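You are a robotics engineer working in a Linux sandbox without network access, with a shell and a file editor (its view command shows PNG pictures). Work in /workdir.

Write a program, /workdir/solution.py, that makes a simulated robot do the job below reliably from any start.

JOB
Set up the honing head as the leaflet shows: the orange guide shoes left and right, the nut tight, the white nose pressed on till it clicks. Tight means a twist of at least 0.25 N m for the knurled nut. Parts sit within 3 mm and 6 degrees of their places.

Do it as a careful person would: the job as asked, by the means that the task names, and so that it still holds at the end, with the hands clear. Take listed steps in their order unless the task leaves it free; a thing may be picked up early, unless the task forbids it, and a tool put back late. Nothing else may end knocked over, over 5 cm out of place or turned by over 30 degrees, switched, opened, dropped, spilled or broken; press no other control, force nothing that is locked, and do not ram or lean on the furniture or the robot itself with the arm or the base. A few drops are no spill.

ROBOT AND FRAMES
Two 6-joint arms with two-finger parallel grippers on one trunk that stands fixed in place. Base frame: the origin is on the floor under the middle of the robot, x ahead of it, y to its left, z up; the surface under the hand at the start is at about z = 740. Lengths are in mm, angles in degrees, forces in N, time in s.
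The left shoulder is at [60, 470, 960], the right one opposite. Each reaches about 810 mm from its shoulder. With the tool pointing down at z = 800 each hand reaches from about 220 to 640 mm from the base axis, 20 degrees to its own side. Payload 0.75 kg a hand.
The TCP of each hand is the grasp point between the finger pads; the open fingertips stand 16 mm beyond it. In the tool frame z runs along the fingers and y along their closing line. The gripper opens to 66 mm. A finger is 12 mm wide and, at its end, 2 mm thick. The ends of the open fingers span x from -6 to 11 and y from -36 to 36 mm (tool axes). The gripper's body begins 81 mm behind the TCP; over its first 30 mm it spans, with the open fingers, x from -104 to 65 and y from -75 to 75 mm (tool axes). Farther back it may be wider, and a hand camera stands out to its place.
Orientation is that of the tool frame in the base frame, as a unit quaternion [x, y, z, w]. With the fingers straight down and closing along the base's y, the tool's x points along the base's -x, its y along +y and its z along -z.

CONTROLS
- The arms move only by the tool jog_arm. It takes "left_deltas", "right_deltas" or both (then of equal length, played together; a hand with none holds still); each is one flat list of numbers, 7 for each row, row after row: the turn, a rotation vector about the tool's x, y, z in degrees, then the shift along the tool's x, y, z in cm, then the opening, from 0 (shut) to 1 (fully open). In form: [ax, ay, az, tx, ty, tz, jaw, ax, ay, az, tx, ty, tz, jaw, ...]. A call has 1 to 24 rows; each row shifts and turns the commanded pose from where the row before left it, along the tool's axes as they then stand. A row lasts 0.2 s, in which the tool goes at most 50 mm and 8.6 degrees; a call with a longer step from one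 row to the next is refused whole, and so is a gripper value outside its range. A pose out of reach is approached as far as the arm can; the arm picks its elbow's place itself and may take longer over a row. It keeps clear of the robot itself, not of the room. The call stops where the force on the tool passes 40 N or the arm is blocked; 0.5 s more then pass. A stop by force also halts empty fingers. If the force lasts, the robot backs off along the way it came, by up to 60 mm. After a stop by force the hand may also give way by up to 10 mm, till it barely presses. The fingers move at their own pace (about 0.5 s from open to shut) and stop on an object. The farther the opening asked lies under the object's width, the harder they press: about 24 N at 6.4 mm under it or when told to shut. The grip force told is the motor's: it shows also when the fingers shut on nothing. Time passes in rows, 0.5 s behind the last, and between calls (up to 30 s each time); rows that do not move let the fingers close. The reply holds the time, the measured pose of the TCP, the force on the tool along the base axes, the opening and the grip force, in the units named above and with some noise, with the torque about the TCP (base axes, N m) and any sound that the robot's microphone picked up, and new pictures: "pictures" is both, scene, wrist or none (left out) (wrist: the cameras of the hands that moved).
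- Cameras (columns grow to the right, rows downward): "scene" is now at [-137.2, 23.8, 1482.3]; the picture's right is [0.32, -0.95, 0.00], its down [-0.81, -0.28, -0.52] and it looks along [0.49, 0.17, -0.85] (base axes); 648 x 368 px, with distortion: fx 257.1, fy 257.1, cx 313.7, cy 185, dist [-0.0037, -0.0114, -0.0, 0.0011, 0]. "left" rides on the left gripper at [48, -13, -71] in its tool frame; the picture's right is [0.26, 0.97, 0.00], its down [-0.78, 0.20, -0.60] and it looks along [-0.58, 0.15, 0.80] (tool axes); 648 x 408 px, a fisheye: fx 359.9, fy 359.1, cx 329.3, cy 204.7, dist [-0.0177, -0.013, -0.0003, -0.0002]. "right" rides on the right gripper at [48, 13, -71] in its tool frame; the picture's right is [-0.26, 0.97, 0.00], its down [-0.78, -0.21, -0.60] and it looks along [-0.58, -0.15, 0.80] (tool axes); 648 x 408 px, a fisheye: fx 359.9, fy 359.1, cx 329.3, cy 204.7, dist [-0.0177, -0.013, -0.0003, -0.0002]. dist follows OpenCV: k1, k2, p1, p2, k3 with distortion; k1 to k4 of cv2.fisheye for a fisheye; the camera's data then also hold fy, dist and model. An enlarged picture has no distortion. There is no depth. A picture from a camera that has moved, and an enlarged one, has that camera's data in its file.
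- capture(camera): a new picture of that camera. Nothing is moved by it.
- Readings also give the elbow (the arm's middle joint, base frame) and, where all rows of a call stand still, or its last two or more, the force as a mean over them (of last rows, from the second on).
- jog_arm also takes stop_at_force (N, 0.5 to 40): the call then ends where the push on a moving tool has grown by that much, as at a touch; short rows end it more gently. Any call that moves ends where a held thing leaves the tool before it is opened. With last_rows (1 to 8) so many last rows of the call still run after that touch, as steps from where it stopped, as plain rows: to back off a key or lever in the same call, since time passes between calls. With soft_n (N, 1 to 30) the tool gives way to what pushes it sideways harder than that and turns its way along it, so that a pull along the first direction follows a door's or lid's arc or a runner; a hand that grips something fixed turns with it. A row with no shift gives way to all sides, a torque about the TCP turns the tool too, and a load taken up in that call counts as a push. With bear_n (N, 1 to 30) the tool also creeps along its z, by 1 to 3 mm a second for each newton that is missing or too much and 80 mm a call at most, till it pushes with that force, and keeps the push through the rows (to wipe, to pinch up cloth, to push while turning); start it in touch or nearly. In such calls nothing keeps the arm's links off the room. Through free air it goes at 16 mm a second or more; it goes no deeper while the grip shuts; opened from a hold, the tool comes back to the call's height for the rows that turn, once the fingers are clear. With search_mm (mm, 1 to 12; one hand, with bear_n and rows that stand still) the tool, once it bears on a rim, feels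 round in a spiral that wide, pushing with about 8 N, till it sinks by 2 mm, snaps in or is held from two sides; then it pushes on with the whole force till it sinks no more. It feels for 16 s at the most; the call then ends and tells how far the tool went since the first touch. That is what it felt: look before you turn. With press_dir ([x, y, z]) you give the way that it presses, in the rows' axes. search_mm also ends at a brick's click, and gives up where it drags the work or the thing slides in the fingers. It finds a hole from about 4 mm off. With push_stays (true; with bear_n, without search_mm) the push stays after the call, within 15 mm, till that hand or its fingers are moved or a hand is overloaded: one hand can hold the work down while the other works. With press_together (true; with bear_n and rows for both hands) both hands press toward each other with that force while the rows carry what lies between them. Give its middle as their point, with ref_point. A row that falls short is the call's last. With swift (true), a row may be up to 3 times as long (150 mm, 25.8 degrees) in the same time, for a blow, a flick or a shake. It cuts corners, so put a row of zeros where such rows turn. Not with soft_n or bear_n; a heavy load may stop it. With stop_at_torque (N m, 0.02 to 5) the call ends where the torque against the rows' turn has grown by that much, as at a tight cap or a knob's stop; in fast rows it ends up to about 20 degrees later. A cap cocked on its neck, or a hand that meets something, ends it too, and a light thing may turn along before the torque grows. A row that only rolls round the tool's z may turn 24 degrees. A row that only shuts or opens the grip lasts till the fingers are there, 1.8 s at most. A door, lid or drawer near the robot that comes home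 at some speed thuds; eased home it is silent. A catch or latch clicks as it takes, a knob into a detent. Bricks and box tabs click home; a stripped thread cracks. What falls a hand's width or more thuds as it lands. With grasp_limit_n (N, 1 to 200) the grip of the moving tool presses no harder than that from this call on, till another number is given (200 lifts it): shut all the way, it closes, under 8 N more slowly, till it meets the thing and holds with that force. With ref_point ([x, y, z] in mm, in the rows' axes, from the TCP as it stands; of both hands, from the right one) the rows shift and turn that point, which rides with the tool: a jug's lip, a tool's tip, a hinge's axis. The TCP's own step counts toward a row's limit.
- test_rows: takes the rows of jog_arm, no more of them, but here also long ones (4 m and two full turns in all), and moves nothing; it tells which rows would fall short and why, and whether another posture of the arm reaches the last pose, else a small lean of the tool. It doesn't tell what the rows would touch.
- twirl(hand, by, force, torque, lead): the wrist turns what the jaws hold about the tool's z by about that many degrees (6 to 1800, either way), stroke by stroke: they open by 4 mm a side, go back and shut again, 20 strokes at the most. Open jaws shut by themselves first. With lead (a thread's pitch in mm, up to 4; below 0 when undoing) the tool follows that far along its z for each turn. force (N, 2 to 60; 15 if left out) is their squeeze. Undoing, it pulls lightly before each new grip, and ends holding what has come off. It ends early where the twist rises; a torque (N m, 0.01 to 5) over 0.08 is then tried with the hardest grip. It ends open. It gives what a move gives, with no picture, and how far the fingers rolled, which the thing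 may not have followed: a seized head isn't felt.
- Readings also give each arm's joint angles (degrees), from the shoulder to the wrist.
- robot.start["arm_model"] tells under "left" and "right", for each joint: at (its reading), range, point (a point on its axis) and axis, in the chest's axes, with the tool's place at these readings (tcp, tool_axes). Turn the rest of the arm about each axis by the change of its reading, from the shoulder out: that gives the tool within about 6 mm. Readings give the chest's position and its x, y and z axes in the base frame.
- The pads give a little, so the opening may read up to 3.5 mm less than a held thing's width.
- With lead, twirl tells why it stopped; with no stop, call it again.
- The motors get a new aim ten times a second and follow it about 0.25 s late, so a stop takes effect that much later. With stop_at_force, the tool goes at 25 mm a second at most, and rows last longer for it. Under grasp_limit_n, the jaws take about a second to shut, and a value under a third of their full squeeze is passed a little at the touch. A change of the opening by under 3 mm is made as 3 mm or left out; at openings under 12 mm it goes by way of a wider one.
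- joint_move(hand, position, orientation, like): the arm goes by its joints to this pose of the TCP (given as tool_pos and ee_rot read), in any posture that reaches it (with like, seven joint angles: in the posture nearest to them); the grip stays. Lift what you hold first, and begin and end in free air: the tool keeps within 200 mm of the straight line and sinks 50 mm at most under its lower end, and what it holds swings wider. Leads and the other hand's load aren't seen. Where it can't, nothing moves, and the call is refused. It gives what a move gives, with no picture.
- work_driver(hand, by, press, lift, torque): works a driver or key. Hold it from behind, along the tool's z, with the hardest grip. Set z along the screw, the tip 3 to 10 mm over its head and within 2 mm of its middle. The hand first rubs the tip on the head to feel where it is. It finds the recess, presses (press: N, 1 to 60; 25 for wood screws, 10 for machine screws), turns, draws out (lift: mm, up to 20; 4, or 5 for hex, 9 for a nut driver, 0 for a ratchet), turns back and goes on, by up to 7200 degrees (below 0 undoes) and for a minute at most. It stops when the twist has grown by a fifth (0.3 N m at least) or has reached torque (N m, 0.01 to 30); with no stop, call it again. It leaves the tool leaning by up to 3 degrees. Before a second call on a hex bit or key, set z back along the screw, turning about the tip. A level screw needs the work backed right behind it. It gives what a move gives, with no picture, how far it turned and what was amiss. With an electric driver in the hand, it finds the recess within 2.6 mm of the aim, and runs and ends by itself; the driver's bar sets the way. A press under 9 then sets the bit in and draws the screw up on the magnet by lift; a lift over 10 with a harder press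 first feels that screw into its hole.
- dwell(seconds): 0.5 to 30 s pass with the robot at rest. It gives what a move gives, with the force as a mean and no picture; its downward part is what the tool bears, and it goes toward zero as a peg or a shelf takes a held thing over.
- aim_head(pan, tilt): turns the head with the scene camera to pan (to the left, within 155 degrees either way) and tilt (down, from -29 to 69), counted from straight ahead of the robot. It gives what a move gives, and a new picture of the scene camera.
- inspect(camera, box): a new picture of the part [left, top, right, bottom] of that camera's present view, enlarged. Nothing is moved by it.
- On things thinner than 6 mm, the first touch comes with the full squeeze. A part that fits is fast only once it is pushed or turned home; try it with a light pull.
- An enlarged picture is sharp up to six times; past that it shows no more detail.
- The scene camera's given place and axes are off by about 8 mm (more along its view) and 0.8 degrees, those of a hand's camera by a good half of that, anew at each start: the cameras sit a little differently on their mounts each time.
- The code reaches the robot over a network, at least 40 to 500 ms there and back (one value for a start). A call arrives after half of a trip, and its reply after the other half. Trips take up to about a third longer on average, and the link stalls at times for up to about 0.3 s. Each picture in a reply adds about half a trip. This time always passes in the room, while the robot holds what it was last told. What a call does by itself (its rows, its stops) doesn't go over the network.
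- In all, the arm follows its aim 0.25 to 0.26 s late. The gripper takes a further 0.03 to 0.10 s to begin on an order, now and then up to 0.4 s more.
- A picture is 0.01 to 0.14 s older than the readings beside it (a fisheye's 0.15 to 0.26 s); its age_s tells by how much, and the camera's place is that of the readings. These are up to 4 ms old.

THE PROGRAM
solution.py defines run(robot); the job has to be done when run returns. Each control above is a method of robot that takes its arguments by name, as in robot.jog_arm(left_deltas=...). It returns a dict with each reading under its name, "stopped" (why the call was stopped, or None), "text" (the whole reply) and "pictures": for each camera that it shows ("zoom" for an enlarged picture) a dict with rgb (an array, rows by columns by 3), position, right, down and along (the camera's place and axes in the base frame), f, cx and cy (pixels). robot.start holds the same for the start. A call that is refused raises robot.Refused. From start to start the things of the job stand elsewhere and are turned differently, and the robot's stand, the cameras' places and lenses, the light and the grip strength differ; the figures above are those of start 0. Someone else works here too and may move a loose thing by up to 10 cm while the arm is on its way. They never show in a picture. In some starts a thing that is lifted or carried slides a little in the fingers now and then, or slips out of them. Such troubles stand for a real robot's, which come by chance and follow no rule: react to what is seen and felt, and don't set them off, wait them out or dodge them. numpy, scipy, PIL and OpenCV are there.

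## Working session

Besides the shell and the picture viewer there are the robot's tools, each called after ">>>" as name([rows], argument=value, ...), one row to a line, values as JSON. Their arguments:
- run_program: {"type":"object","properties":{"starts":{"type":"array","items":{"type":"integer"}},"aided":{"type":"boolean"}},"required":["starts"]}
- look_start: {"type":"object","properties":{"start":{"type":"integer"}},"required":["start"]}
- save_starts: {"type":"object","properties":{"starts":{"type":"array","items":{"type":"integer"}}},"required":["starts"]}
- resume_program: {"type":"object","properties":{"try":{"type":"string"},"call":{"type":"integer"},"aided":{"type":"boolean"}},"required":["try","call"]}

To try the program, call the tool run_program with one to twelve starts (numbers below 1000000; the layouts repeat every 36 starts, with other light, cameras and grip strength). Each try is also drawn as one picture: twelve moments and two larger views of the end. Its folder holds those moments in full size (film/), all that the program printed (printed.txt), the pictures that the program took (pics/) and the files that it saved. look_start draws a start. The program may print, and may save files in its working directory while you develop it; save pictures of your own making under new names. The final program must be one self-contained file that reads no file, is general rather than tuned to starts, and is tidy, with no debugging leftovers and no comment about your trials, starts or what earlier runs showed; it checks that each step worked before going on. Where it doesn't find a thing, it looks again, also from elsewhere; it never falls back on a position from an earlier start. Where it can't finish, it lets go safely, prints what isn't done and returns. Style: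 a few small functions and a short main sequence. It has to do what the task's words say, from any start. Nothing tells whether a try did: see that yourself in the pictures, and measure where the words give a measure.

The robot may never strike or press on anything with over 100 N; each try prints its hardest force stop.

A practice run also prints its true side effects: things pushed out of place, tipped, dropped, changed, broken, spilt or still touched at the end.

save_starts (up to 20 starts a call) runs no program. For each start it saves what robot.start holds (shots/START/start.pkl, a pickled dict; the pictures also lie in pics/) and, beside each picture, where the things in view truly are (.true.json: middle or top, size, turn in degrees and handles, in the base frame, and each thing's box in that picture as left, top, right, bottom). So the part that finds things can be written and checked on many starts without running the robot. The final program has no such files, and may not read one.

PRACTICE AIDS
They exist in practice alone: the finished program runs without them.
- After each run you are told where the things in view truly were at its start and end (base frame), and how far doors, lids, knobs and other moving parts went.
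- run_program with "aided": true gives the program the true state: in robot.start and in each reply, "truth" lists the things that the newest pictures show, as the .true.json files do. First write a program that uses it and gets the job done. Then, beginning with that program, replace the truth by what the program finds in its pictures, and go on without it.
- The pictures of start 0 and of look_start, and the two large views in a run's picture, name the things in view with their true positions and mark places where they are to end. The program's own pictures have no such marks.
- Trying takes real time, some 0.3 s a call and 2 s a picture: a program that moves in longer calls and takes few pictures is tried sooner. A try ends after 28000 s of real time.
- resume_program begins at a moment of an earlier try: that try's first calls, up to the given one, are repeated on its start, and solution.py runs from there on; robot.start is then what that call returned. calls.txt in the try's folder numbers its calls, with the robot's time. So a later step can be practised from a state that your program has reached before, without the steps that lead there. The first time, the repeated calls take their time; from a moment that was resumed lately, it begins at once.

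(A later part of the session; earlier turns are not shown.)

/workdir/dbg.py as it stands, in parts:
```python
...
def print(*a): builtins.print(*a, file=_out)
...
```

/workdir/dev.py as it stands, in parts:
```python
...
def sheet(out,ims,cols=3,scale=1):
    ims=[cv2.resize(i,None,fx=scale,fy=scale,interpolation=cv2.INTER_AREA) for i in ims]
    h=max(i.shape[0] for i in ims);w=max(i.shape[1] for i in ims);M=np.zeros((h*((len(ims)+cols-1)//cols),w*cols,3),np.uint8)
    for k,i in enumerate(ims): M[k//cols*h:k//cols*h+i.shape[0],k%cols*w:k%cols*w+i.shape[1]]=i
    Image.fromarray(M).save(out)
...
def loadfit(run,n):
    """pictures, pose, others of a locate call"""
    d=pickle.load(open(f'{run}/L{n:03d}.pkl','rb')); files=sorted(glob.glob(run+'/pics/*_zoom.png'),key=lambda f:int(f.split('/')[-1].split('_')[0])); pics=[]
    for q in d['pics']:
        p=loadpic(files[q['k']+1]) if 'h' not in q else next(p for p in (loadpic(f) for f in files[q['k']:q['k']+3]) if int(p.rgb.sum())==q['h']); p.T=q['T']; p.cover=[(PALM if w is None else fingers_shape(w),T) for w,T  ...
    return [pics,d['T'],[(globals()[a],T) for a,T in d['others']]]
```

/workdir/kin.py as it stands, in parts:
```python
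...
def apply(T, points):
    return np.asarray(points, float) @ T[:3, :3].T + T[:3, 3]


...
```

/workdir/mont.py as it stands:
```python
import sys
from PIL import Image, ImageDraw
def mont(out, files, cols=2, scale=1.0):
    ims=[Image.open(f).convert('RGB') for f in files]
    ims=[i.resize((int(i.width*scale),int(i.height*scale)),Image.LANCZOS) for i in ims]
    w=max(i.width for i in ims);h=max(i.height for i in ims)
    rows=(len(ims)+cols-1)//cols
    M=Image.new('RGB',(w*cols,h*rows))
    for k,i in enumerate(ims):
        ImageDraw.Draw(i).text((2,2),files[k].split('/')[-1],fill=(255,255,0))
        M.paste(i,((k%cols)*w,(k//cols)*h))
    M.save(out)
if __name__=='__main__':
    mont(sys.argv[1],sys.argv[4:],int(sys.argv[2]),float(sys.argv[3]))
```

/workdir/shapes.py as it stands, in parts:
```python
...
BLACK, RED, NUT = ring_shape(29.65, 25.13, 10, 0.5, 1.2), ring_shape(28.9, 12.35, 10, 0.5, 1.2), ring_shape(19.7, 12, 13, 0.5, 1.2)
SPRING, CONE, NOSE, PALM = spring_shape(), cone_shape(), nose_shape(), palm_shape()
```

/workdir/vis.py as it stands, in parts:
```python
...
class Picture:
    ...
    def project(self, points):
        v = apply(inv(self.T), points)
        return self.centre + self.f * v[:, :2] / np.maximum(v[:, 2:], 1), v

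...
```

```bash
cd /workdir; R=runs/022_start3; grep -v '^    [lr] #' $R/log.txt | cut -c1-130
```

```text
seat grip spring 0.0 30.0
  L1 HOLDER s=0.83 r=22 d=[-1.54 -3.05 -3.06] w=[-0.22  0.21 -0.62] 0.2s
  L2 SPRING s=0.60 r=8 d=[-0.27  0.32  1.32] w=[ 0.25 -0.09 -0.01] 0.3s
  L3 SPRING s=0.60 r=6 d=[-0.02 -0.08  0.91] w=[-0.06  0.08  0.  ] 0.3s
  settle l True calls 0 #361 miss [0.76 0.74 1.22] [-0.3 -0.2 -0.1] q [ 16.  45.  76.  24.  37. -47.]
  lower l True calls 3 #364 miss [ 0.14 -0.6  -0.28] [-0.  -0.1  0. ] push 0.69
  L4 SPRING s=0.59 r=4 d=[-0.57  0.15  0.14] w=[-0.08 -0.04 -0.03] 0.3s
  settle l True calls 0 #365 miss [-0.93  0.02 -0.14] [-0.1 -0.2  0.1] q [ 15.  45.  76.  25.  37. -49.]
gripped spring 13.7 33.1 [ 0.93 -0.02 38.14]
  L5 SPRING s=0.60 r=6 d=[ 1.53 -0.58  1.21] w=[-0.49 -1.07  0.97] 0.4s
held [-0.58  0.58 36.91] [ 0.66  1.27 -1.05] 13.7
vantage -10.0 59.426925181809025 [ 478.62  -70.83 1005.92]
  L6 STAND s=0.79 r=7 d=[-1.19  0.88 -0.56] w=[-0.07  0.07  0.  ] 0.2s
CHECKPOINT hover7 call 379 t 
  L7 STAND s=0.80 r=3 d=[ 0.08  0.   -0.01] w=[0.03 0.05 0.  ] 0.2s
  L8 STAND s=0.83 r=21 d=[1.41 3.41 2.89] w=[-0.21  0.    0.27] 0.2s
  L9 SPRING s=0.64 r=4 d=[-0.52  2.9  -0.05] w=[-1.03 -0.06  0.09] 0.2s
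    single [ 3.73  3.46 93.14] [-1.08  0.2   8.09]
  L10 SPRING s=0.71 r=4 d=[ 0.15 -0.16 -0.23] w=[0.16 0.32 0.05] 0.2s
    single [ 4.15  1.16 92.94] [0.13 0.49 8.05]
  L11 SPRING s=0.64 r=4 d=[-1.68  1.02  1.19] w=[-0.33 -0.33 -1.22] 0.6s
    joint  [ 2.72  2.01 94.37] [-0.4  -0.12  6.78]
  L12 STAND s=0.79 r=3 d=[ 0.06  0.09 -0.04] w=[-0.03  0.01 -0.01] 0.2s
  L13 STAND s=0.80 r=3 d=[-0.12 -0.06 -0.18] w=[ 0.04  0.01 -0.01] 0.2s
  L14 SPRING s=0.67 r=4 d=[ 1.17  1.68 -1.24] w=[ 0.24 -0.39  0.03] 0.2s
    single [ 1.86  0.01 80.  ] [ 0.27 -0.7   5.8 ]
  L15 SPRING s=0.73 r=4 d=[ 1.62 -1.08 -1.34] w=[0.38 0.49 0.07] 0.2s
    single [ 1.75 -2.66 79.91] [0.46 0.18 5.84]
  L16 SPRING s=0.65 r=4 d=[-0.07 -0.01  0.21] w=[ 0.11 -0.73  0.69] 0.5s
    joint  [ 0.82 -1.76 81.45] [ 0.13 -1.03  6.45]
  lower l True calls 2 #386 miss [ 0.63 -0.25  4.57] [-1.   0.6  1.9] push -0.29
  settle l False calls 8 #394 miss [0.87 1.69 0.08] [-1.5  0.2  2.1] q [41. 46. 48. -1. 61. -0.]
  lower l True calls 4 #398 miss [-0.62  0.29  0.51] [-1.3  0.5  2. ] push 1.47
depth 103.0
  lower l True calls 6 #404 miss [0.27 0.85 1.7 ] [-1.2  0.5  1.9] push 0.75
CHECKPOINT done7 call 411 t 
seat grip feed cone 0.0 30.0
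  L17 HOLDER s=0.90 r=19 d=[-0.64 -2.94 -2.34] w=[ 0.3   0.22 -0.21] 0.2s
  L18 CONE s=0.78 r=8 d=[-0.68  0.84  1.3 ] w=[-0.38 -0.58 -0.  ] 0.2s
  L19 CONE s=0.75 r=6 d=[-0.8   0.03  0.35] w=[-0.23 -0.24 -0.  ] 0.2s
  settle l True calls 0 #420 miss [ 0.03  0.25 -1.24] [-0.3  0.2 -0.1] q [ 20.  45.  72.  20.  38. -40.]
  lower l True calls 4 #424 miss [ 1.53 -1.61  1.37] [-0.1  0.4 -0.1] push 0.71
  L20 CONE s=0.71 r=4 d=[-0.11  0.24 -0.38] w=[0.05 0.06 0.  ] 0.2s
  settle l True calls 1 #426 miss [ 0.36 -0.28  0.6 ] [-0.   0.8 -0.2] q [ 20.  46.  73.  21.  36. -41.]
gripped feed cone 8.9 32.7 [-0.37  0.29 51.4 ]
  L21 CONE s=0.60 r=6 d=[ 0.4  -0.37  0.19] w=[ 3.13  2.75 10.6 ] 0.2s
held [-0.68  0.71 51.17] [ -3.06  -3.55 -10.42] 8.9
vantage -10.75 44.42692518180903 [ 452.5   -50.37 1005.92]
  L22 STAND s=0.80 r=6 d=[-0.55  2.29 -0.25] w=[-0.17 -0.23 -0.19] 0.2s
CHECKPOINT hover8 call 440 t 
  L23 STAND s=0.80 r=3 d=[-0.09 -0.1  -0.17] w=[-0.06  0.1  -0.01] 0.2s
  L24 STAND s=0.83 r=20 d=[1.35 2.71 2.92] w=[0.03 0.38 0.3 ] 0.2s
  L25 CONE s=0.56 r=4 d=[ 1.11  2.59 -1.15] w=[-7.79  0.    0.18] 0.1s
    single [ -3.14 -10.19  58.47] [-6.99  0.35 14.14]
  L26 CONE s=0.65 r=4 d=[ 0.66 -0.44 -0.46] w=[ 0.2   0.67 -0.  ] 0.1s
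    single [-4.21 -6.1  58.72] [ 1.04  0.04 13.94]
  L27 CONE s=0.49 r=4 d=[-0.4   1.08  0.38] w=[-4.08 -2.22 -0.14] 0.3s
    joint  [-2.69 -8.4  59.77] [-3.57 -2.31 13.83]
  L28 STAND s=0.80 r=3 d=[0.03 0.02 0.  ] w=[-0.    0.03 -0.05] 0.2s
  L29 STAND s=0.81 r=3 d=[-0.02 -0.31 -0.54] w=[ 0.04 -0.09  0.09] 0.2s
  L30 CONE s=0.60 r=4 d=[ 1.13  1.43 -1.71] w=[-4.98  2.83  0.03] 0.1s
    single [ 3.37  2.17 51.46] [-4.65  3.26 12.49]
  L31 CONE s=0.62 r=4 d=[ 0.53 -1.19 -0.77] w=[4.24 2.22 0.08] 0.1s
    single [ 3.3   7.69 52.41] [ 4.47  1.66 12.52]
  L32 CONE s=0.51 r=4 d=[-0.59 -0.18 -0.06] w=[ 0.66 -1.6  -0.02] 0.3s
    joint  [ 5.57  5.54 52.97] [ 0.49 -1.77 12.44]
  lower l True calls 4 #449 miss [ 1.35 -0.09  0.85] [-1.2  1.3  2.3] push -0.17
  settle l True calls 4 #453 miss [1.36 0.98 0.4 ] [-1.   1.4  2.5] q [41. 43. 51. -1. 58. -4.]
  lower l True calls 3 #456 miss [2.12 0.05 2.18] [-1.   1.5  2.5] push 0.67
depth 91.0
  lower l False calls 19 #475 miss [ 0.99 -0.34 -4.32] [1.4 4.3 1.7] push 11.27
CHECKPOINT done8 call 484 t 
seat grip red ring 0.0 30.0
  L33 RED s=0.86 r=25 d=[ 0.48 -0.03  1.05] w=[ 0.06 -0.59  0.  ] 0.4s
  L34 RED s=0.82 r=6 d=[-0.25 -0.41 -0.1 ] w=[-0.03 -0.09 -0.  ] 0.3s
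  settle l True calls 1 #493 miss [-0.79 -0.61  0.03] [-0.   0.5 -0. ] q [  22.   33.  109.   50.   38. -110.]
  lower l True calls 4 #497 miss [-0.    0.71 -0.19] [ 0.1  0.4 -0.2] push 3.25
  L35 RED s=0.83 r=4 d=[-0.57  0.11 -0.17] w=[0.08 0.06 0.  ] 0.4s
  settle l True calls 2 #500 miss [ 0.4  -0.43 -0.04] [0.1 0.4 0.4] q [  22.   34.  109.   52.   38. -112.]
gripped red ring 55.2 33.0 [-0.39  0.43  4.54]
  L36 RED s=0.83 r=6 d=[-0.69  0.5  -0.24] w=[-0.11 -0.23 -0.  ] 0.4s
held [ 0.3  -0.08  4.77] [ 0.01 -0.14 -0.35] 55.2
vantage -9.70067410959858 59.426925181809025 [486.45 -57.58 986.22]
  L37 STAND s=0.77 r=7 d=[ 1.27 -1.58  0.14] w=[0.11 0.01 0.11] 0.2s
CHECKPOINT hover9 call 509 t 
  L38 STAND s=0.83 r=3 d=[-0.13 -0.11 -0.12] w=[ 0.04  0.06 -0.01] 0.2s
  L39 STAND s=0.80 r=3 d=[-0.6   0.23 -0.27] w=[-0.03 -0.08  0.01] 0.2s
  L40 RED s=0.85 r=4 d=[ 0.38  1.37 -0.65] w=[1.5  2.07 0.01] 0.2s
    single [ 3.52  1.59 74.16] [ 2.36  0.98 51.16]
  L41 RED s=0.85 r=4 d=[-0.12  0.14 -0.7 ] w=[1.33 1.8  0.  ] 0.2s
    single [ 3.04  0.36 74.1 ] [ 2.07  0.81 51.15]
  L42 RED s=0.75 r=4 d=[-0.45  0.54 -0.2 ] w=[ 1.16  2.03 -0.58] 0.5s
    joint  [ 2.69  0.74 74.6 ] [ 2.01  1.1  50.57]
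  L43 STAND s=0.81 r=3 d=[0.03 0.03 0.02] w=[-0.01 -0.02  0.02] 0.2s
  L44 STAND s=0.81 r=3 d=[ 0.04  0.24 -0.02] w=[-0.07 -0.32 -0.04] 0.2s
  L45 RED s=0.85 r=4 d=[ 0.55  0.87 -0.68] w=[ 0.13 -0.7  -0.01] 0.2s
    single [ 3.53 -0.32 50.32] [-0.46 -1.04 49.48]
  L46 RED s=0.85 r=4 d=[ 0.36 -0.4  -0.42] w=[-0.15 -0.65 -0.  ] 0.2s
    single [ 3.33 -1.62 50.58] [-0.7  -0.87 49.49]
  L47 RED s=0.83 r=4 d=[-0.14 -0.07 -0.02] w=[ 0.01 -0.6  -4.89] 0.5s
    joint  [ 2.86 -1.23 50.97] [-0.55 -0.88 44.6 ]
  L48 STAND s=0.80 r=3 d=[-0.08 -0.01 -0.04] w=[-0.07 -0.04  0.05] 0.2s
  L49 STAND s=0.85 r=3 d=[-0.12 -0.03 -0.33] w=[-0.18 -0.13 -0.13] 0.2s
  L50 RED s=0.26 r=4 d=[-1.2   4.08  4.13] w=[ 2.   -0.49 -0.07] 0.2s
    single [-0.66  1.89 38.98] [ 1.38 -1.65 45.2 ]
  L51 RED s=0.33 r=4 d=[ 0.33  0.04 -0.25] w=[-1.13 -1.07 -0.03] 0.2s
    single [ 0.92 -2.42 34.56] [-1.81 -0.96 45.25]
  L52 RED s=0.29 r=4 d=[ 0.83 -0.14 -0.17] w=[-1.46 -2.48 -0.01] 0.5s
    joint  [ 1.55 -2.63 34.63] [-2.68 -2.17 45.27]
  lower l False calls 0 #517 miss [ -1.27   2.49 -10.33] [1.6 3.  0.7] push 8.15
  settle l False calls 0 #517 miss [ -1.27   2.49 -10.53] [1.6 3.  0.7] q [41. 42. 60. -1. 47.  0.]
  lower l False calls 0 #517 miss [ -1.27   2.49 -17.33] [1.6 3.  0.7] push 8.15
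  L53 STAND s=0.81 r=3 d=[-0.02 -0.03 -0.02] w=[ 0.   -0.01 -0.01] 0.2s
  L54 STAND s=0.85 r=3 d=[-0.02 -0.07  0.03] w=[-0.02 -0.02 -0.04] 0.2s
  L55 RED s=0.26 r=4 d=[ 0.8   0.37 -0.58] w=[-1.63 -1.14 -0.06] 0.2s
    single [ 2.33 -2.43 33.67] [-4.61 -2.57 45.25]
  L56 RED s=0.33 r=4 d=[-2.01  0.54 -0.68] w=[-0.22 -0.76  0.03] 0.2s
    single [-0.52 -2.13 33.57] [-3.13 -2.78 45.32]
  L57 RED s=0.30 r=4 d=[ 0.47 -0.16 -0.14] w=[-1.92 -0.78 -0.08] 0.5s
    joint  [ 1.97 -2.98 34.11] [-4.75 -2.13 45.24]
  L58 STAND s=0.80 r=3 d=[-0.26 -0.14  0.1 ] w=[ 0.02 -0.07  0.01] 0.2s
  L59 STAND s=0.82 r=3 d=[ 0.29  0.01 -0.31] w=[0.04 0.01 0.12] 0.2s
  L60 RED s=0.30 r=4 d=[-0.33 -0.81 -0.76] w=[ 2.58 -0.1  -0.05] 0.2s
    single [-4.18 -2.63 23.3 ] [ 2.62 -0.61 43.87]
  L61 RED s=0.34 r=4 d=[-0.5   0.39 -0.48] w=[ 2.64 -0.13 -0.08] 0.2s
    single [-4.35 -1.43 23.57] [ 2.66 -0.66 43.84]
  L62 RED s=0.30 r=4 d=[ 0.11 -0.26 -1.33] w=[ 2.25 -0.3  -0.07] 0.5s
    joint  [-3.72 -2.11 22.73] [ 2.23 -0.67 43.86]
  lower l True calls 0 #522 miss [3.68 2.33 1.56] [-2.3 -0.3  3.7] push 3.14
  settle l False calls 8 #530 miss [-3.98 -3.37 -0.61] [-2.9 -0.9  3.9] q [40. 48. 50.  0. 58. -3.]
  lower l False calls 2 #532 miss [-3.99 -2.54 -6.2 ] [-2.6 -0.5  3.5] push 5.57
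  L63 STAND s=0.81 r=3 d=[-0.24  0.05 -0.05] w=[-0.   -0.03  0.03] 0.2s
  L64 STAND s=0.86 r=3 d=[-0.05 -0.18 -0.07] w=[-0.05 -0.02 -0.01] 0.2s
  L65 RED s=0.27 r=4 d=[-0.04 -1.05 -0.34] w=[-1.02  0.41 -0.  ] 0.2s
    single [ 4.44  1.63 23.27] [ 1.91  0.27 43.91]
  L66 RED s=0.34 r=4 d=[0.21 0.42 0.99] w=[-1.81  0.18  0.03] 0.2s
    single [ 4.71  3.01 24.61] [ 1.07  0.35 43.95]
  L67 RED s=0.29 r=4 d=[ 1.78 -0.6  -0.65] w=[-3.53 -0.39  0.01] 0.5s
    joint  [ 6.35  1.79 22.98] [-0.78  0.46 43.93]
  L68 STAND s=0.79 r=3 d=[-0.22  0.07 -0.04] w=[ 0.01 -0.05  0.  ] 0.2s
  L69 STAND s=0.81 r=3 d=[-0.38 -0.04  0.03] w=[-0.04 -0.02  0.04] 0.2s
  L70 RED s=0.31 r=4 d=[-2.69  2.65  2.08] w=[-2.01 -5.86  0.05] 0.2s
    single [-0.06  5.51 23.74] [-3.1  -4.95 42.83]
  L71 RED s=0.35 r=4 d=[-1.52  1.59 -0.79] w=[ 1.   -0.68  0.08] 0.2s
    single [ 0.45  4.84 20.58] [ 1.7  -1.14 42.85]
  L72 RED s=0.28 r=4 d=[-0.49  1.1  -1.84] w=[-0.12 -1.04  0.07] 0.5s
    joint  [ 1.53  4.21 19.56] [ 0.5  -1.06 42.85]
  lower l True calls 0 #537 miss [-1.4  -4.12  4.77] [-0.8  0.8  1.4] push -2.73
  settle l True calls 5 #542 miss [0.41 0.17 0.62] [-0.6  1.3  1.8] q [41. 47. 50. -1. 58. -3.]
  lower l True calls 3 #545 miss [ 2.36 -1.43  0.3 ] [-0.9  1.   1.9] push -1.15
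depth 112.4
  lower l False calls 6 #551 miss [-1.93 -1.02 -7.5 ] [0.3 2.8 1.2] push 14.07
CHECKPOINT done9 call 562 t 
seat grip nut 0.0 30.0
  L73 NUT s=0.71 r=25 d=[0.15 2.2  1.84] w=[ 0.34  0.39 -0.  ] 0.4s
  L74 NUT s=0.59 r=6 d=[-0.1  -0.39 -0.07] w=[ 0.08 -0.08 -0.  ] 0.4s
  settle l True calls 0 #570 miss [ 0.08  0.9  -0.43] [0.2 0.3 0. ] q [ 58.  46.  81. -33.  34.  59.]
  lower l True calls 3 #573 miss [-0.26 -0.55 -0.57] [0.7 0.8 0.4] push 2.84
  L75 NUT s=0.61 r=4 d=[ 0.15 -0.25 -0.44] w=[-0.15 -0.04  0.  ] 0.4s
  settle l True calls 0 #574 miss [-0.42 -0.31 -1.18] [0.5 0.7 0.5] q [ 58.  46.  82. -35.  32.  61.]
gripped nut 38.6 32.7 [0.45 0.26 6.18]
  L76 NUT s=0.61 r=6 d=[ 1.02 -0.09  1.32] w=[-0.08 -0.66 -0.03] 0.3s
held [-0.56  0.48  4.86] [-0.45  0.06 -0.47] 38.6
vantage -8.75 59.426925181809025 [486.45 -57.58 986.22]
  L77 STAND s=0.76 r=3 d=[ 0.25 -0.28  0.35] w=[ 0.07  0.12 -0.02] 0.2s
CHECKPOINT hover10 call 583 t 
  L78 STAND s=0.71 r=3 d=[-0.07 -0.05 -0.08] w=[-0.02  0.02 -0.09] 0.2s
  L79 STAND s=0.71 r=6 d=[ 0.2  -1.42  0.35] w=[ 0.52  0.12 -0.13] 0.2s
  L80 NUT s=0.84 r=4 d=[ 0.76 -0.93 -1.13] w=[-0.06  0.2   0.01] 0.2s
    single [-2.88 -4.27 63.11] [-0.74  0.13 -8.81]
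  L81 NUT s=0.83 r=4 d=[ 0.52 -0.39 -0.53] w=[-0.19 -0.02  0.02] 0.2s
    single [-3.1  -3.74 63.71] [-0.86 -0.11 -8.8 ]
  L82 NUT s=0.77 r=4 d=[ 0.94 -0.9  -1.07] w=[-0.09 -0.04  0.  ] 0.5s
    joint  [-2.67 -4.24 63.17] [-0.76 -0.12 -8.81]
```

```bash
cd /workdir; R=runs/022_start3; python3 mont.py v/a.png 4 0.72 $R/L004a.jpg $R/L016a.jpg $R/L016b.jpg $R/L021a.jpg $R/L032a.jpg $R/L032b.jpg $R/L047a.jpg $R/L047b.jpg $R/L052a.jpg $R/L052b.jpg $R/L082a.jpg $R/L082b.jpg
```

```text
(no output)
```

View /workdir/v/a.png

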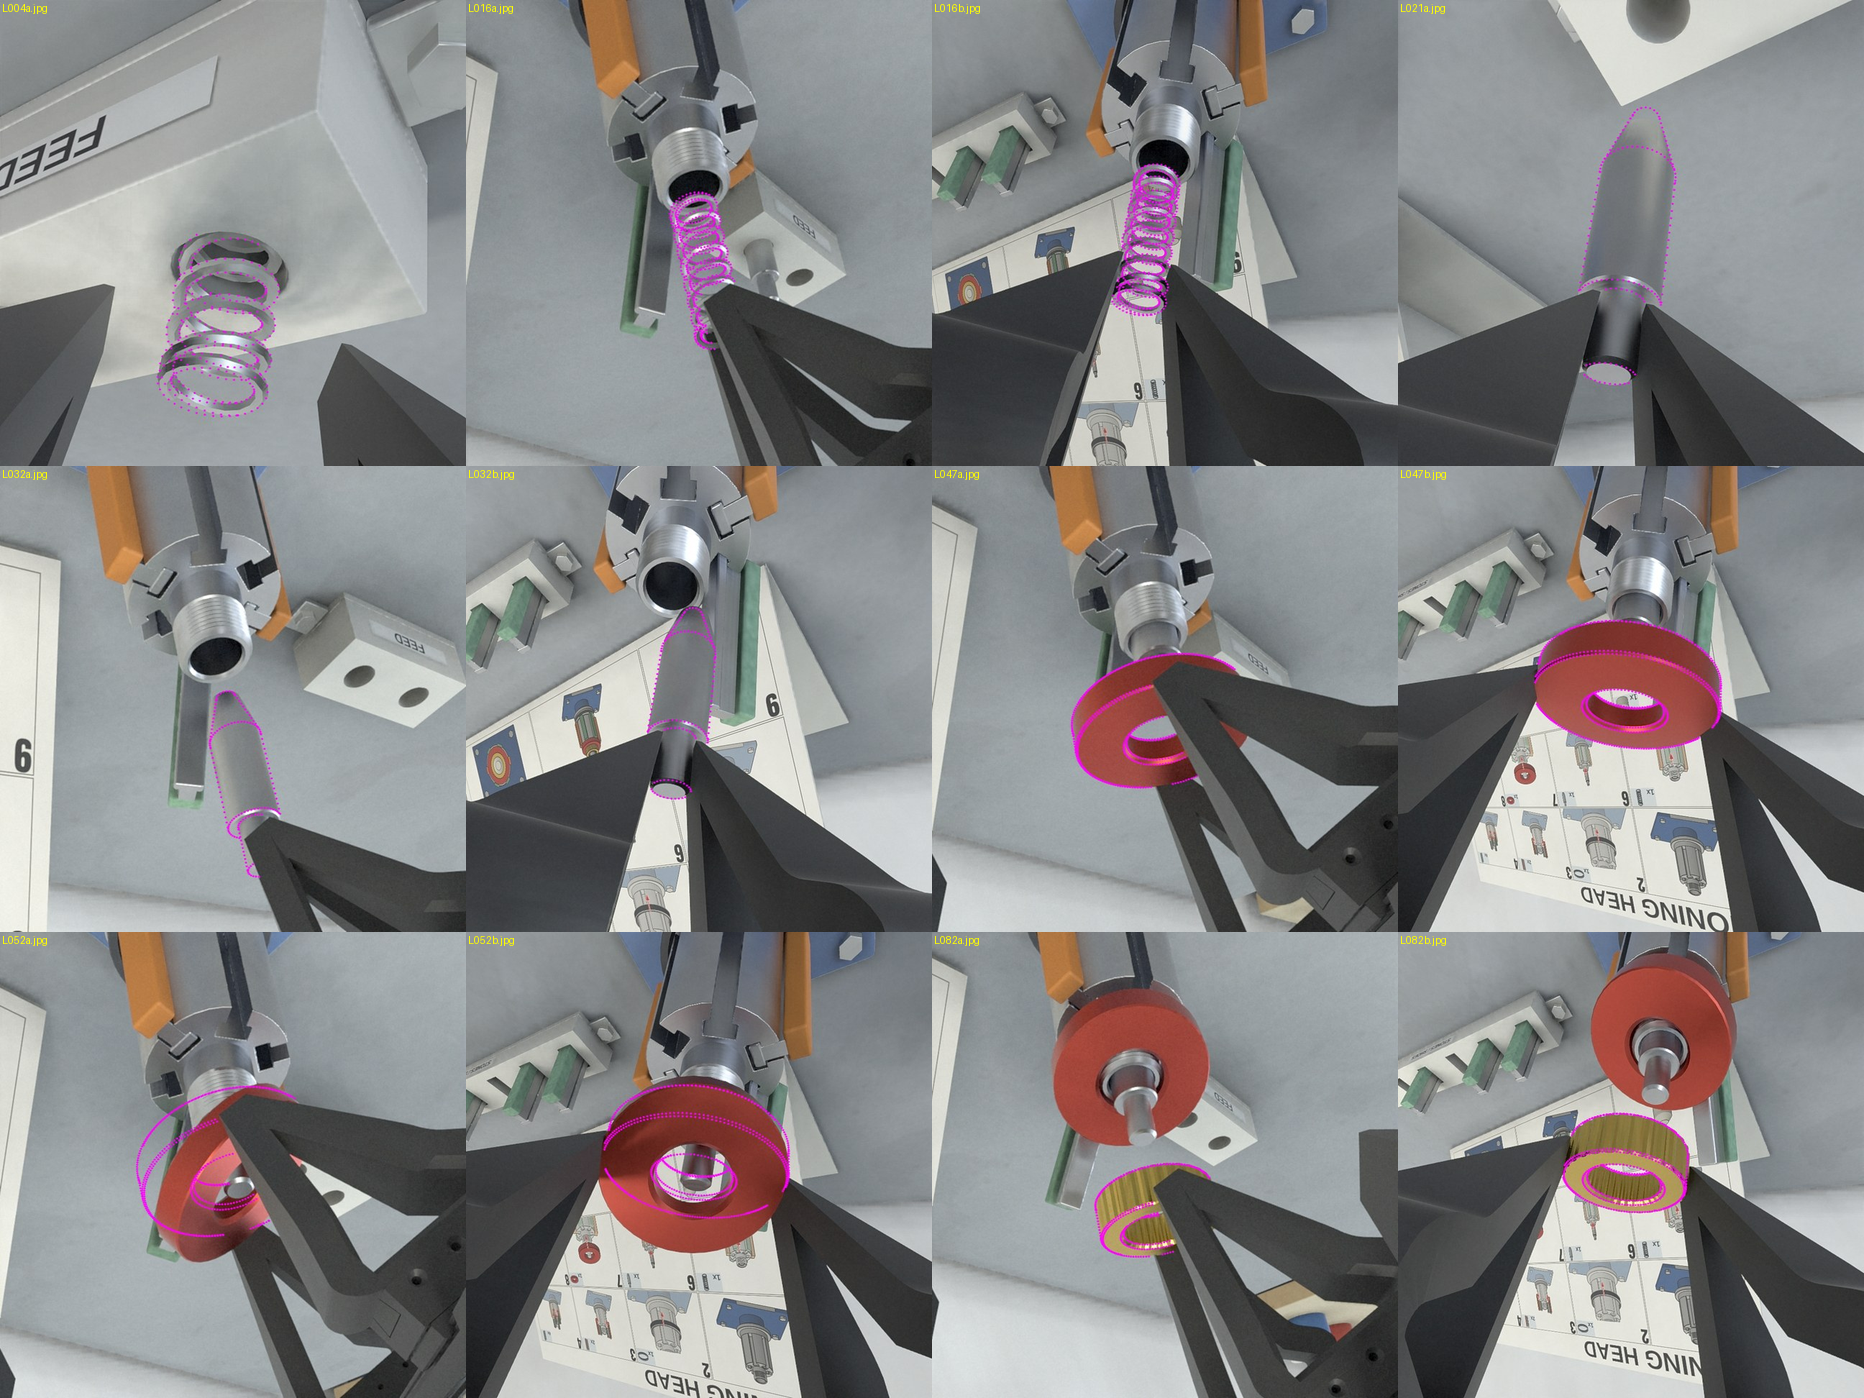

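```bash
cd /workdir; sed -n '340,356p' runs/021_start3/calls.txt; sed -n '348,356p' runs/022_start3/calls.txt; ls runs/022_start3/pics | head -4;  awk '/CHECKPOINT hover3/{f=1} /CHECKPOINT done3/{f=0} f' runs/021_start3/log.txt | grep '^    l #\|depth' | cut -c1-150; head -8 runs/022_start3/log.txt | cut -c1-150; python3 - <<'EOF'
import glob
f=sorted(glob.glob('/workdir/runs/021_start3/pics/*_zoom.png'));print(f[44:56])
EOF
```

```text
340 481.8 s jog_arm
341 483.2 s jog_arm
342 484.6 s jog_arm
343 486.0 s jog_arm
344 487.4 s jog_arm
345 489.1 s jog_arm
346 490.4 s jog_arm
347 491.8 s jog_arm
348 493.2 s jog_arm
349 494.6 s jog_arm
350 496.0 s jog_arm
351 497.6 s jog_arm
352 497.6 s inspect
353 498.5 s jog_arm
354 502.3 s jog_arm
355 505.1 s jog_arm
356 506.7 s jog_arm
348 492.5 s jog_arm
349 493.9 s jog_arm
350 495.2 s jog_arm
351 496.8 s jog_arm
352 496.9 s inspect
353 500.9 s jog_arm
354 502.2 s jog_arm
355 504.2 s jog_arm
356 506.0 s jog_arm
399_zoom.json
399_zoom.png
404_zoom.json
404_zoom.png
    l #328 at [564.4  49.8 911.9] cmd [-6.6 -2.3 -7.1] s [-1. -1.  1.  1. -1. -1.] F [15.8, -11.6, 0.4] 0.33 w 18.0 
    l #331 at [563.9  50.5 909.3] cmd [-0.4  0.3 -3. ] s [-0.9 -0.9  0.8  0.8 -0.9 -1. ] F [14.8, -9.8, -0.7] -0.17 w 18.0 
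    l #332 at [564.3  48.1 909.3] cmd [-3.3 -4.5 -3.5] s [ 0.8 -0.9  1.2 -0.9 -0.9  0.3] F [12.2, -7.7, 0.9] 0.89 w 18.0 
    l #333 at [563.3  48.7 907.5] cmd [ 3.2  5.3 -1.2] s [-1.1 -0.8  1.   0.6 -0.9 -0.8] F [12.7, -9.0, 0.8] -0.04 w 18.0 
    l #334 at [563.   49.3 904.8] cmd [ 0.4  0.8 -1.5] s [-1.1 -0.8  0.9  0.5 -0.8 -1. ] F [14.1, -10.1, -0.1] 0.45 w 18.0 
    l #335 at [563.8  50.  905.2] cmd [ 2.3 -0.8 -1.8] s [-1.   0.1 -1.1  0.1  1.2 -0.6] F [-6.3, 3.8, -2.5] -2.7 w 18.0 
    l #336 at [564.5  49.8 905.6] cmd [-1.7  1.1 -1.6] s [-0.9 -0.6  1.2  0.4 -1.4 -0.8] F [10.5, -8.5, 0.0] 0.68 w 18.0 
    l #337 at [563.7  50.4 903.3] cmd [-0.5 -0.  -0.6] s [-0.7 -0.6  0.9 -0.3 -1.  -0.6] F [10.8, -8.8, -0.3] 0.26 w 18.0 
    l #338 at [564.4  49.7 901.5] cmd [ 0.5  0.6 -4.3] s [-0.9 -0.4  1.  -1.2  0.3 -0.9] F [11.8, -7.7, 1.6] 1.47 w 18.0 
    l #339 at [564.5  49.7 901.3] cmd [-0.4 -0.4 -1.7] s [-0.7 -0.8  0.9 -1.3  1.2 -1. ] F [11.6, -8.6, 3.0] 3.56 w 18.0 
    l #340 at [564.3  49.7 901.3] cmd [-0.3  0.5 -0.2] s [-0.8 -0.9  1.1 -0.9 -0.2 -1.1] F [2.2, -2.1, -0.7] -0.54 w 18.0 
    l #341 at [564.3  49.7 901.2] cmd [-0.2 -0.2 -1.6] s [-0.7 -0.8  1.1 -0.6 -1.1 -1.1] F [7.1, -5.6, 2.5] 2.19 w 18.0 
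    l #342 at [563.7  50.5 899. ] cmd [-1.1 -0.7  0.7] s [-0.3 -1.   0.9 -0.2 -0.2 -0.7] F [8.5, -6.6, 0.4] 0.19 w 18.0 
depth 86.5
    l #343 at [563.7  50.5 893.3] cmd [ 1.   1.5 -9.7] s [-1.  -0.5  0.9  0.9  0.  -0.9] F [7.2, -5.7, 1.3] 1.31 w 18.0 
    l #344 at [563.6  50.4 889.8] cmd [-0.2  0.3 -9.1] s [-1.  -0.1  1.2  1.  -1.7 -1.1] F [1.5, -2.4, 3.1] 2.77 w 18.0 
    l #345 at [563.4  50.5 883.4] cmd [-0.4  0.4 -6.7] s [-1.   0.1  0.8 -0.5  1.3 -0.8] F [3.6, -4.3, 1.3] 1.8 w 18.0 
    l #346 at [563.6  50.6 875.5] cmd [ 1.8 -2.  -7. ] s [-0.7  0.9 -0.5 -0.9  0.7 -1. ] F [-4.9, 2.2, 1.3] 0.54 w 18.0 
    l #347 at [565.7  53.1 875.1] cmd [0. 0. 0.] s [ 0.1  0.8 -0.4  1.2  0.7 -1. ] F [-2.5, 2.2, -1.0] -0.21 w 28.8 
    l #348 at [566.1  52.  880.3] cmd [-0.3 -2.7  9.5] s [ 1.   0.6 -1.1 -1.8  2.1  1.2] F [-9.7, 7.2, -0.8] -1.32 w 28.8 
    l #349 at [565.8  52.8 885.6] cmd [3.9 5.2 9.8] s [-1.   0.2 -1.1 -0.6  1.4  0.6] F [-8.2, 5.4, -2.0] -2.22 w 28.8 
    l #350 at [566.6  53.4 890.7] cmd [-0.8 -1.4  7.6] s [-0.4 -0.2 -0.9  1.1  0.9 -0.4] F [-5.2, 4.4, -2.5] -3.03 w 28.8 
    l #351 at [564.1  55.2 919.8] cmd [-1.  -0.7 38.5] s [ 0.4  0.7 -1.  -1.   1.   1. ] F [-1.9, 0.5, -5.1] -4.08 w 28.8 
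seat grip spring 0.0 30.0
    r #353 at [ 274.1 -442.9  943.5] cmd [-230.7 -396.1  -41.3] s [-1.  -1.   1.  -1.   1.  -0.7] F [1.5, 1.2, -0.7] -0.19 w 66.0 
    l #354 at [564.8  54.8 948.9] cmd [-0.9 -1.5 21.8] s [ 1.  1. -1. -1.  1.  1.] F [-5.1, 4.6, -3.7] -3.7 w 31.9 
    l #355 at [590.2 288.1 958.1] cmd [ 17.7 230.6   7.8] s [-1. -1.  1.  1. -1. -1.] F [11.0, -1.5, -0.5] -0.5 w 31.9 
    l #356 at [586.7 278.3 855.9] cmd [  -5.9  -10.6 -114. ] s [ 1.  1.  1.  1. -1. -1.] F [2.3, -0.1, 3.7] 2.31 w 31.9 
  L1 HOLDER s=0.83 r=22 d=[-1.54 -3.05 -3.06] w=[-0.22  0.21 -0.62] 0.2s
  L2 SPRING s=0.60 r=8 d=[-0.27  0.32  1.32] w=[ 0.25 -0.09 -0.01] 0.3s
    l #359 at [606.6 263.7 816.1] cmd [ 23.2 -18.  -38.2] s [ 1.  1. -1.  1. -1. -1.] F [-9.6, 2.1, 1.6] 1.74 w 31.9 
['/workdir/runs/021_start3/pics/371_zoom.png', '/workdir/runs/021_start3/pics/372_zoom.png', '/workdir/runs/021_start3/pics/374_zoom.png', '/workdir/runs/021_start3/pics/375_zoom.png', '/workdir/runs/021_start3/pics/398_zoom.png', '/workdir/runs/021_start3/pics/403_zoom.png', '/workdir/runs/021_start3/pics/404_zoom.png', '/workdir/runs/021_start3/pics/406_zoom.png', '/workdir/runs/021_start3/pics/412_zoom.png', '/workdir/runs/021_start3/pics/423_zoom.png', '/workdir/runs/021_start3/pics/427_zoom.png', '/workdir/runs/021_start3/pics/440_zoom.png']
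```

```bash
cd /workdir; python3 mont.py v/a.png 3 0.7 runs/021_start3/pics/398_zoom.png runs/022_start3/pics/399_zoom.png runs/021_start3/L074a.jpg
```

```text
(no output)
```

View /workdir/v/a.png

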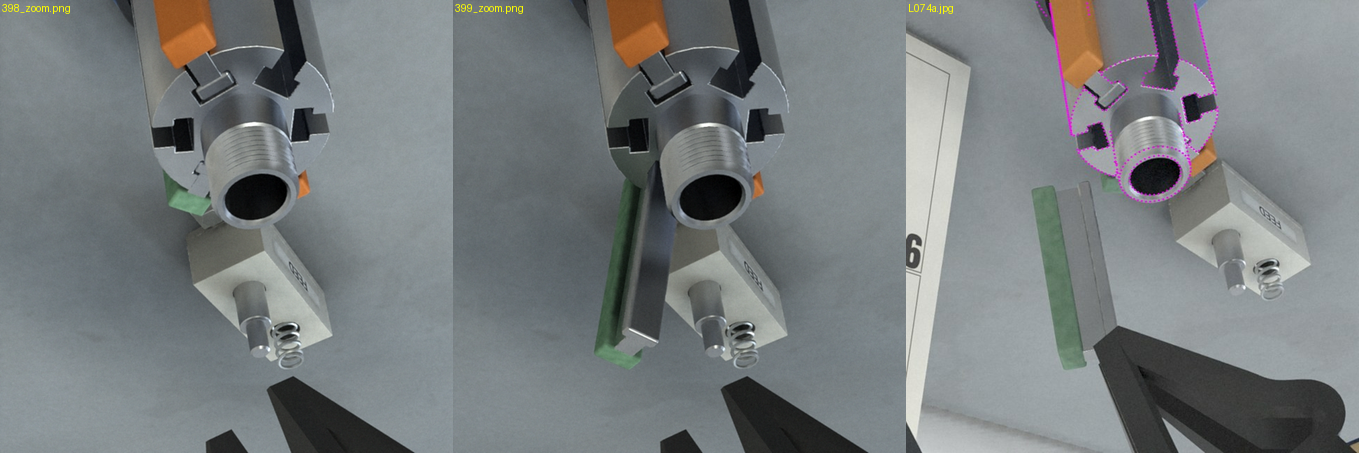

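```bash
cd /workdir; cat > m18.py <<'EOF'
exec(open('dev.py').read())
R='runs/022_start3'
def crop(n,k,shape,half,up):
    pics,T,o=loadfit(R,n); p=pics[k]; c=p.project(apply(T,shape.middle)[None])[0][0].astype(int)
    im=np.pad(p.rgb,((300,300),(300,300),(0,0)))[c[1]+300-half:c[1]+300+half,c[0]+300-half:c[0]+300+half]
    return cv2.resize(im,(640,640),interpolation=cv2.INTER_CUBIC)
sheet('v/a.png',[crop(5,0,SPRING,230,1),crop(16,0,SPRING,140,1),crop(21,0,CONE,260,1),crop(32,0,CONE,160,1),crop(75,0,NUT,240,1),crop(82,1,NUT,120,1)],3,1)
EOF
python3 m18.py
```

```text
(no output)
```

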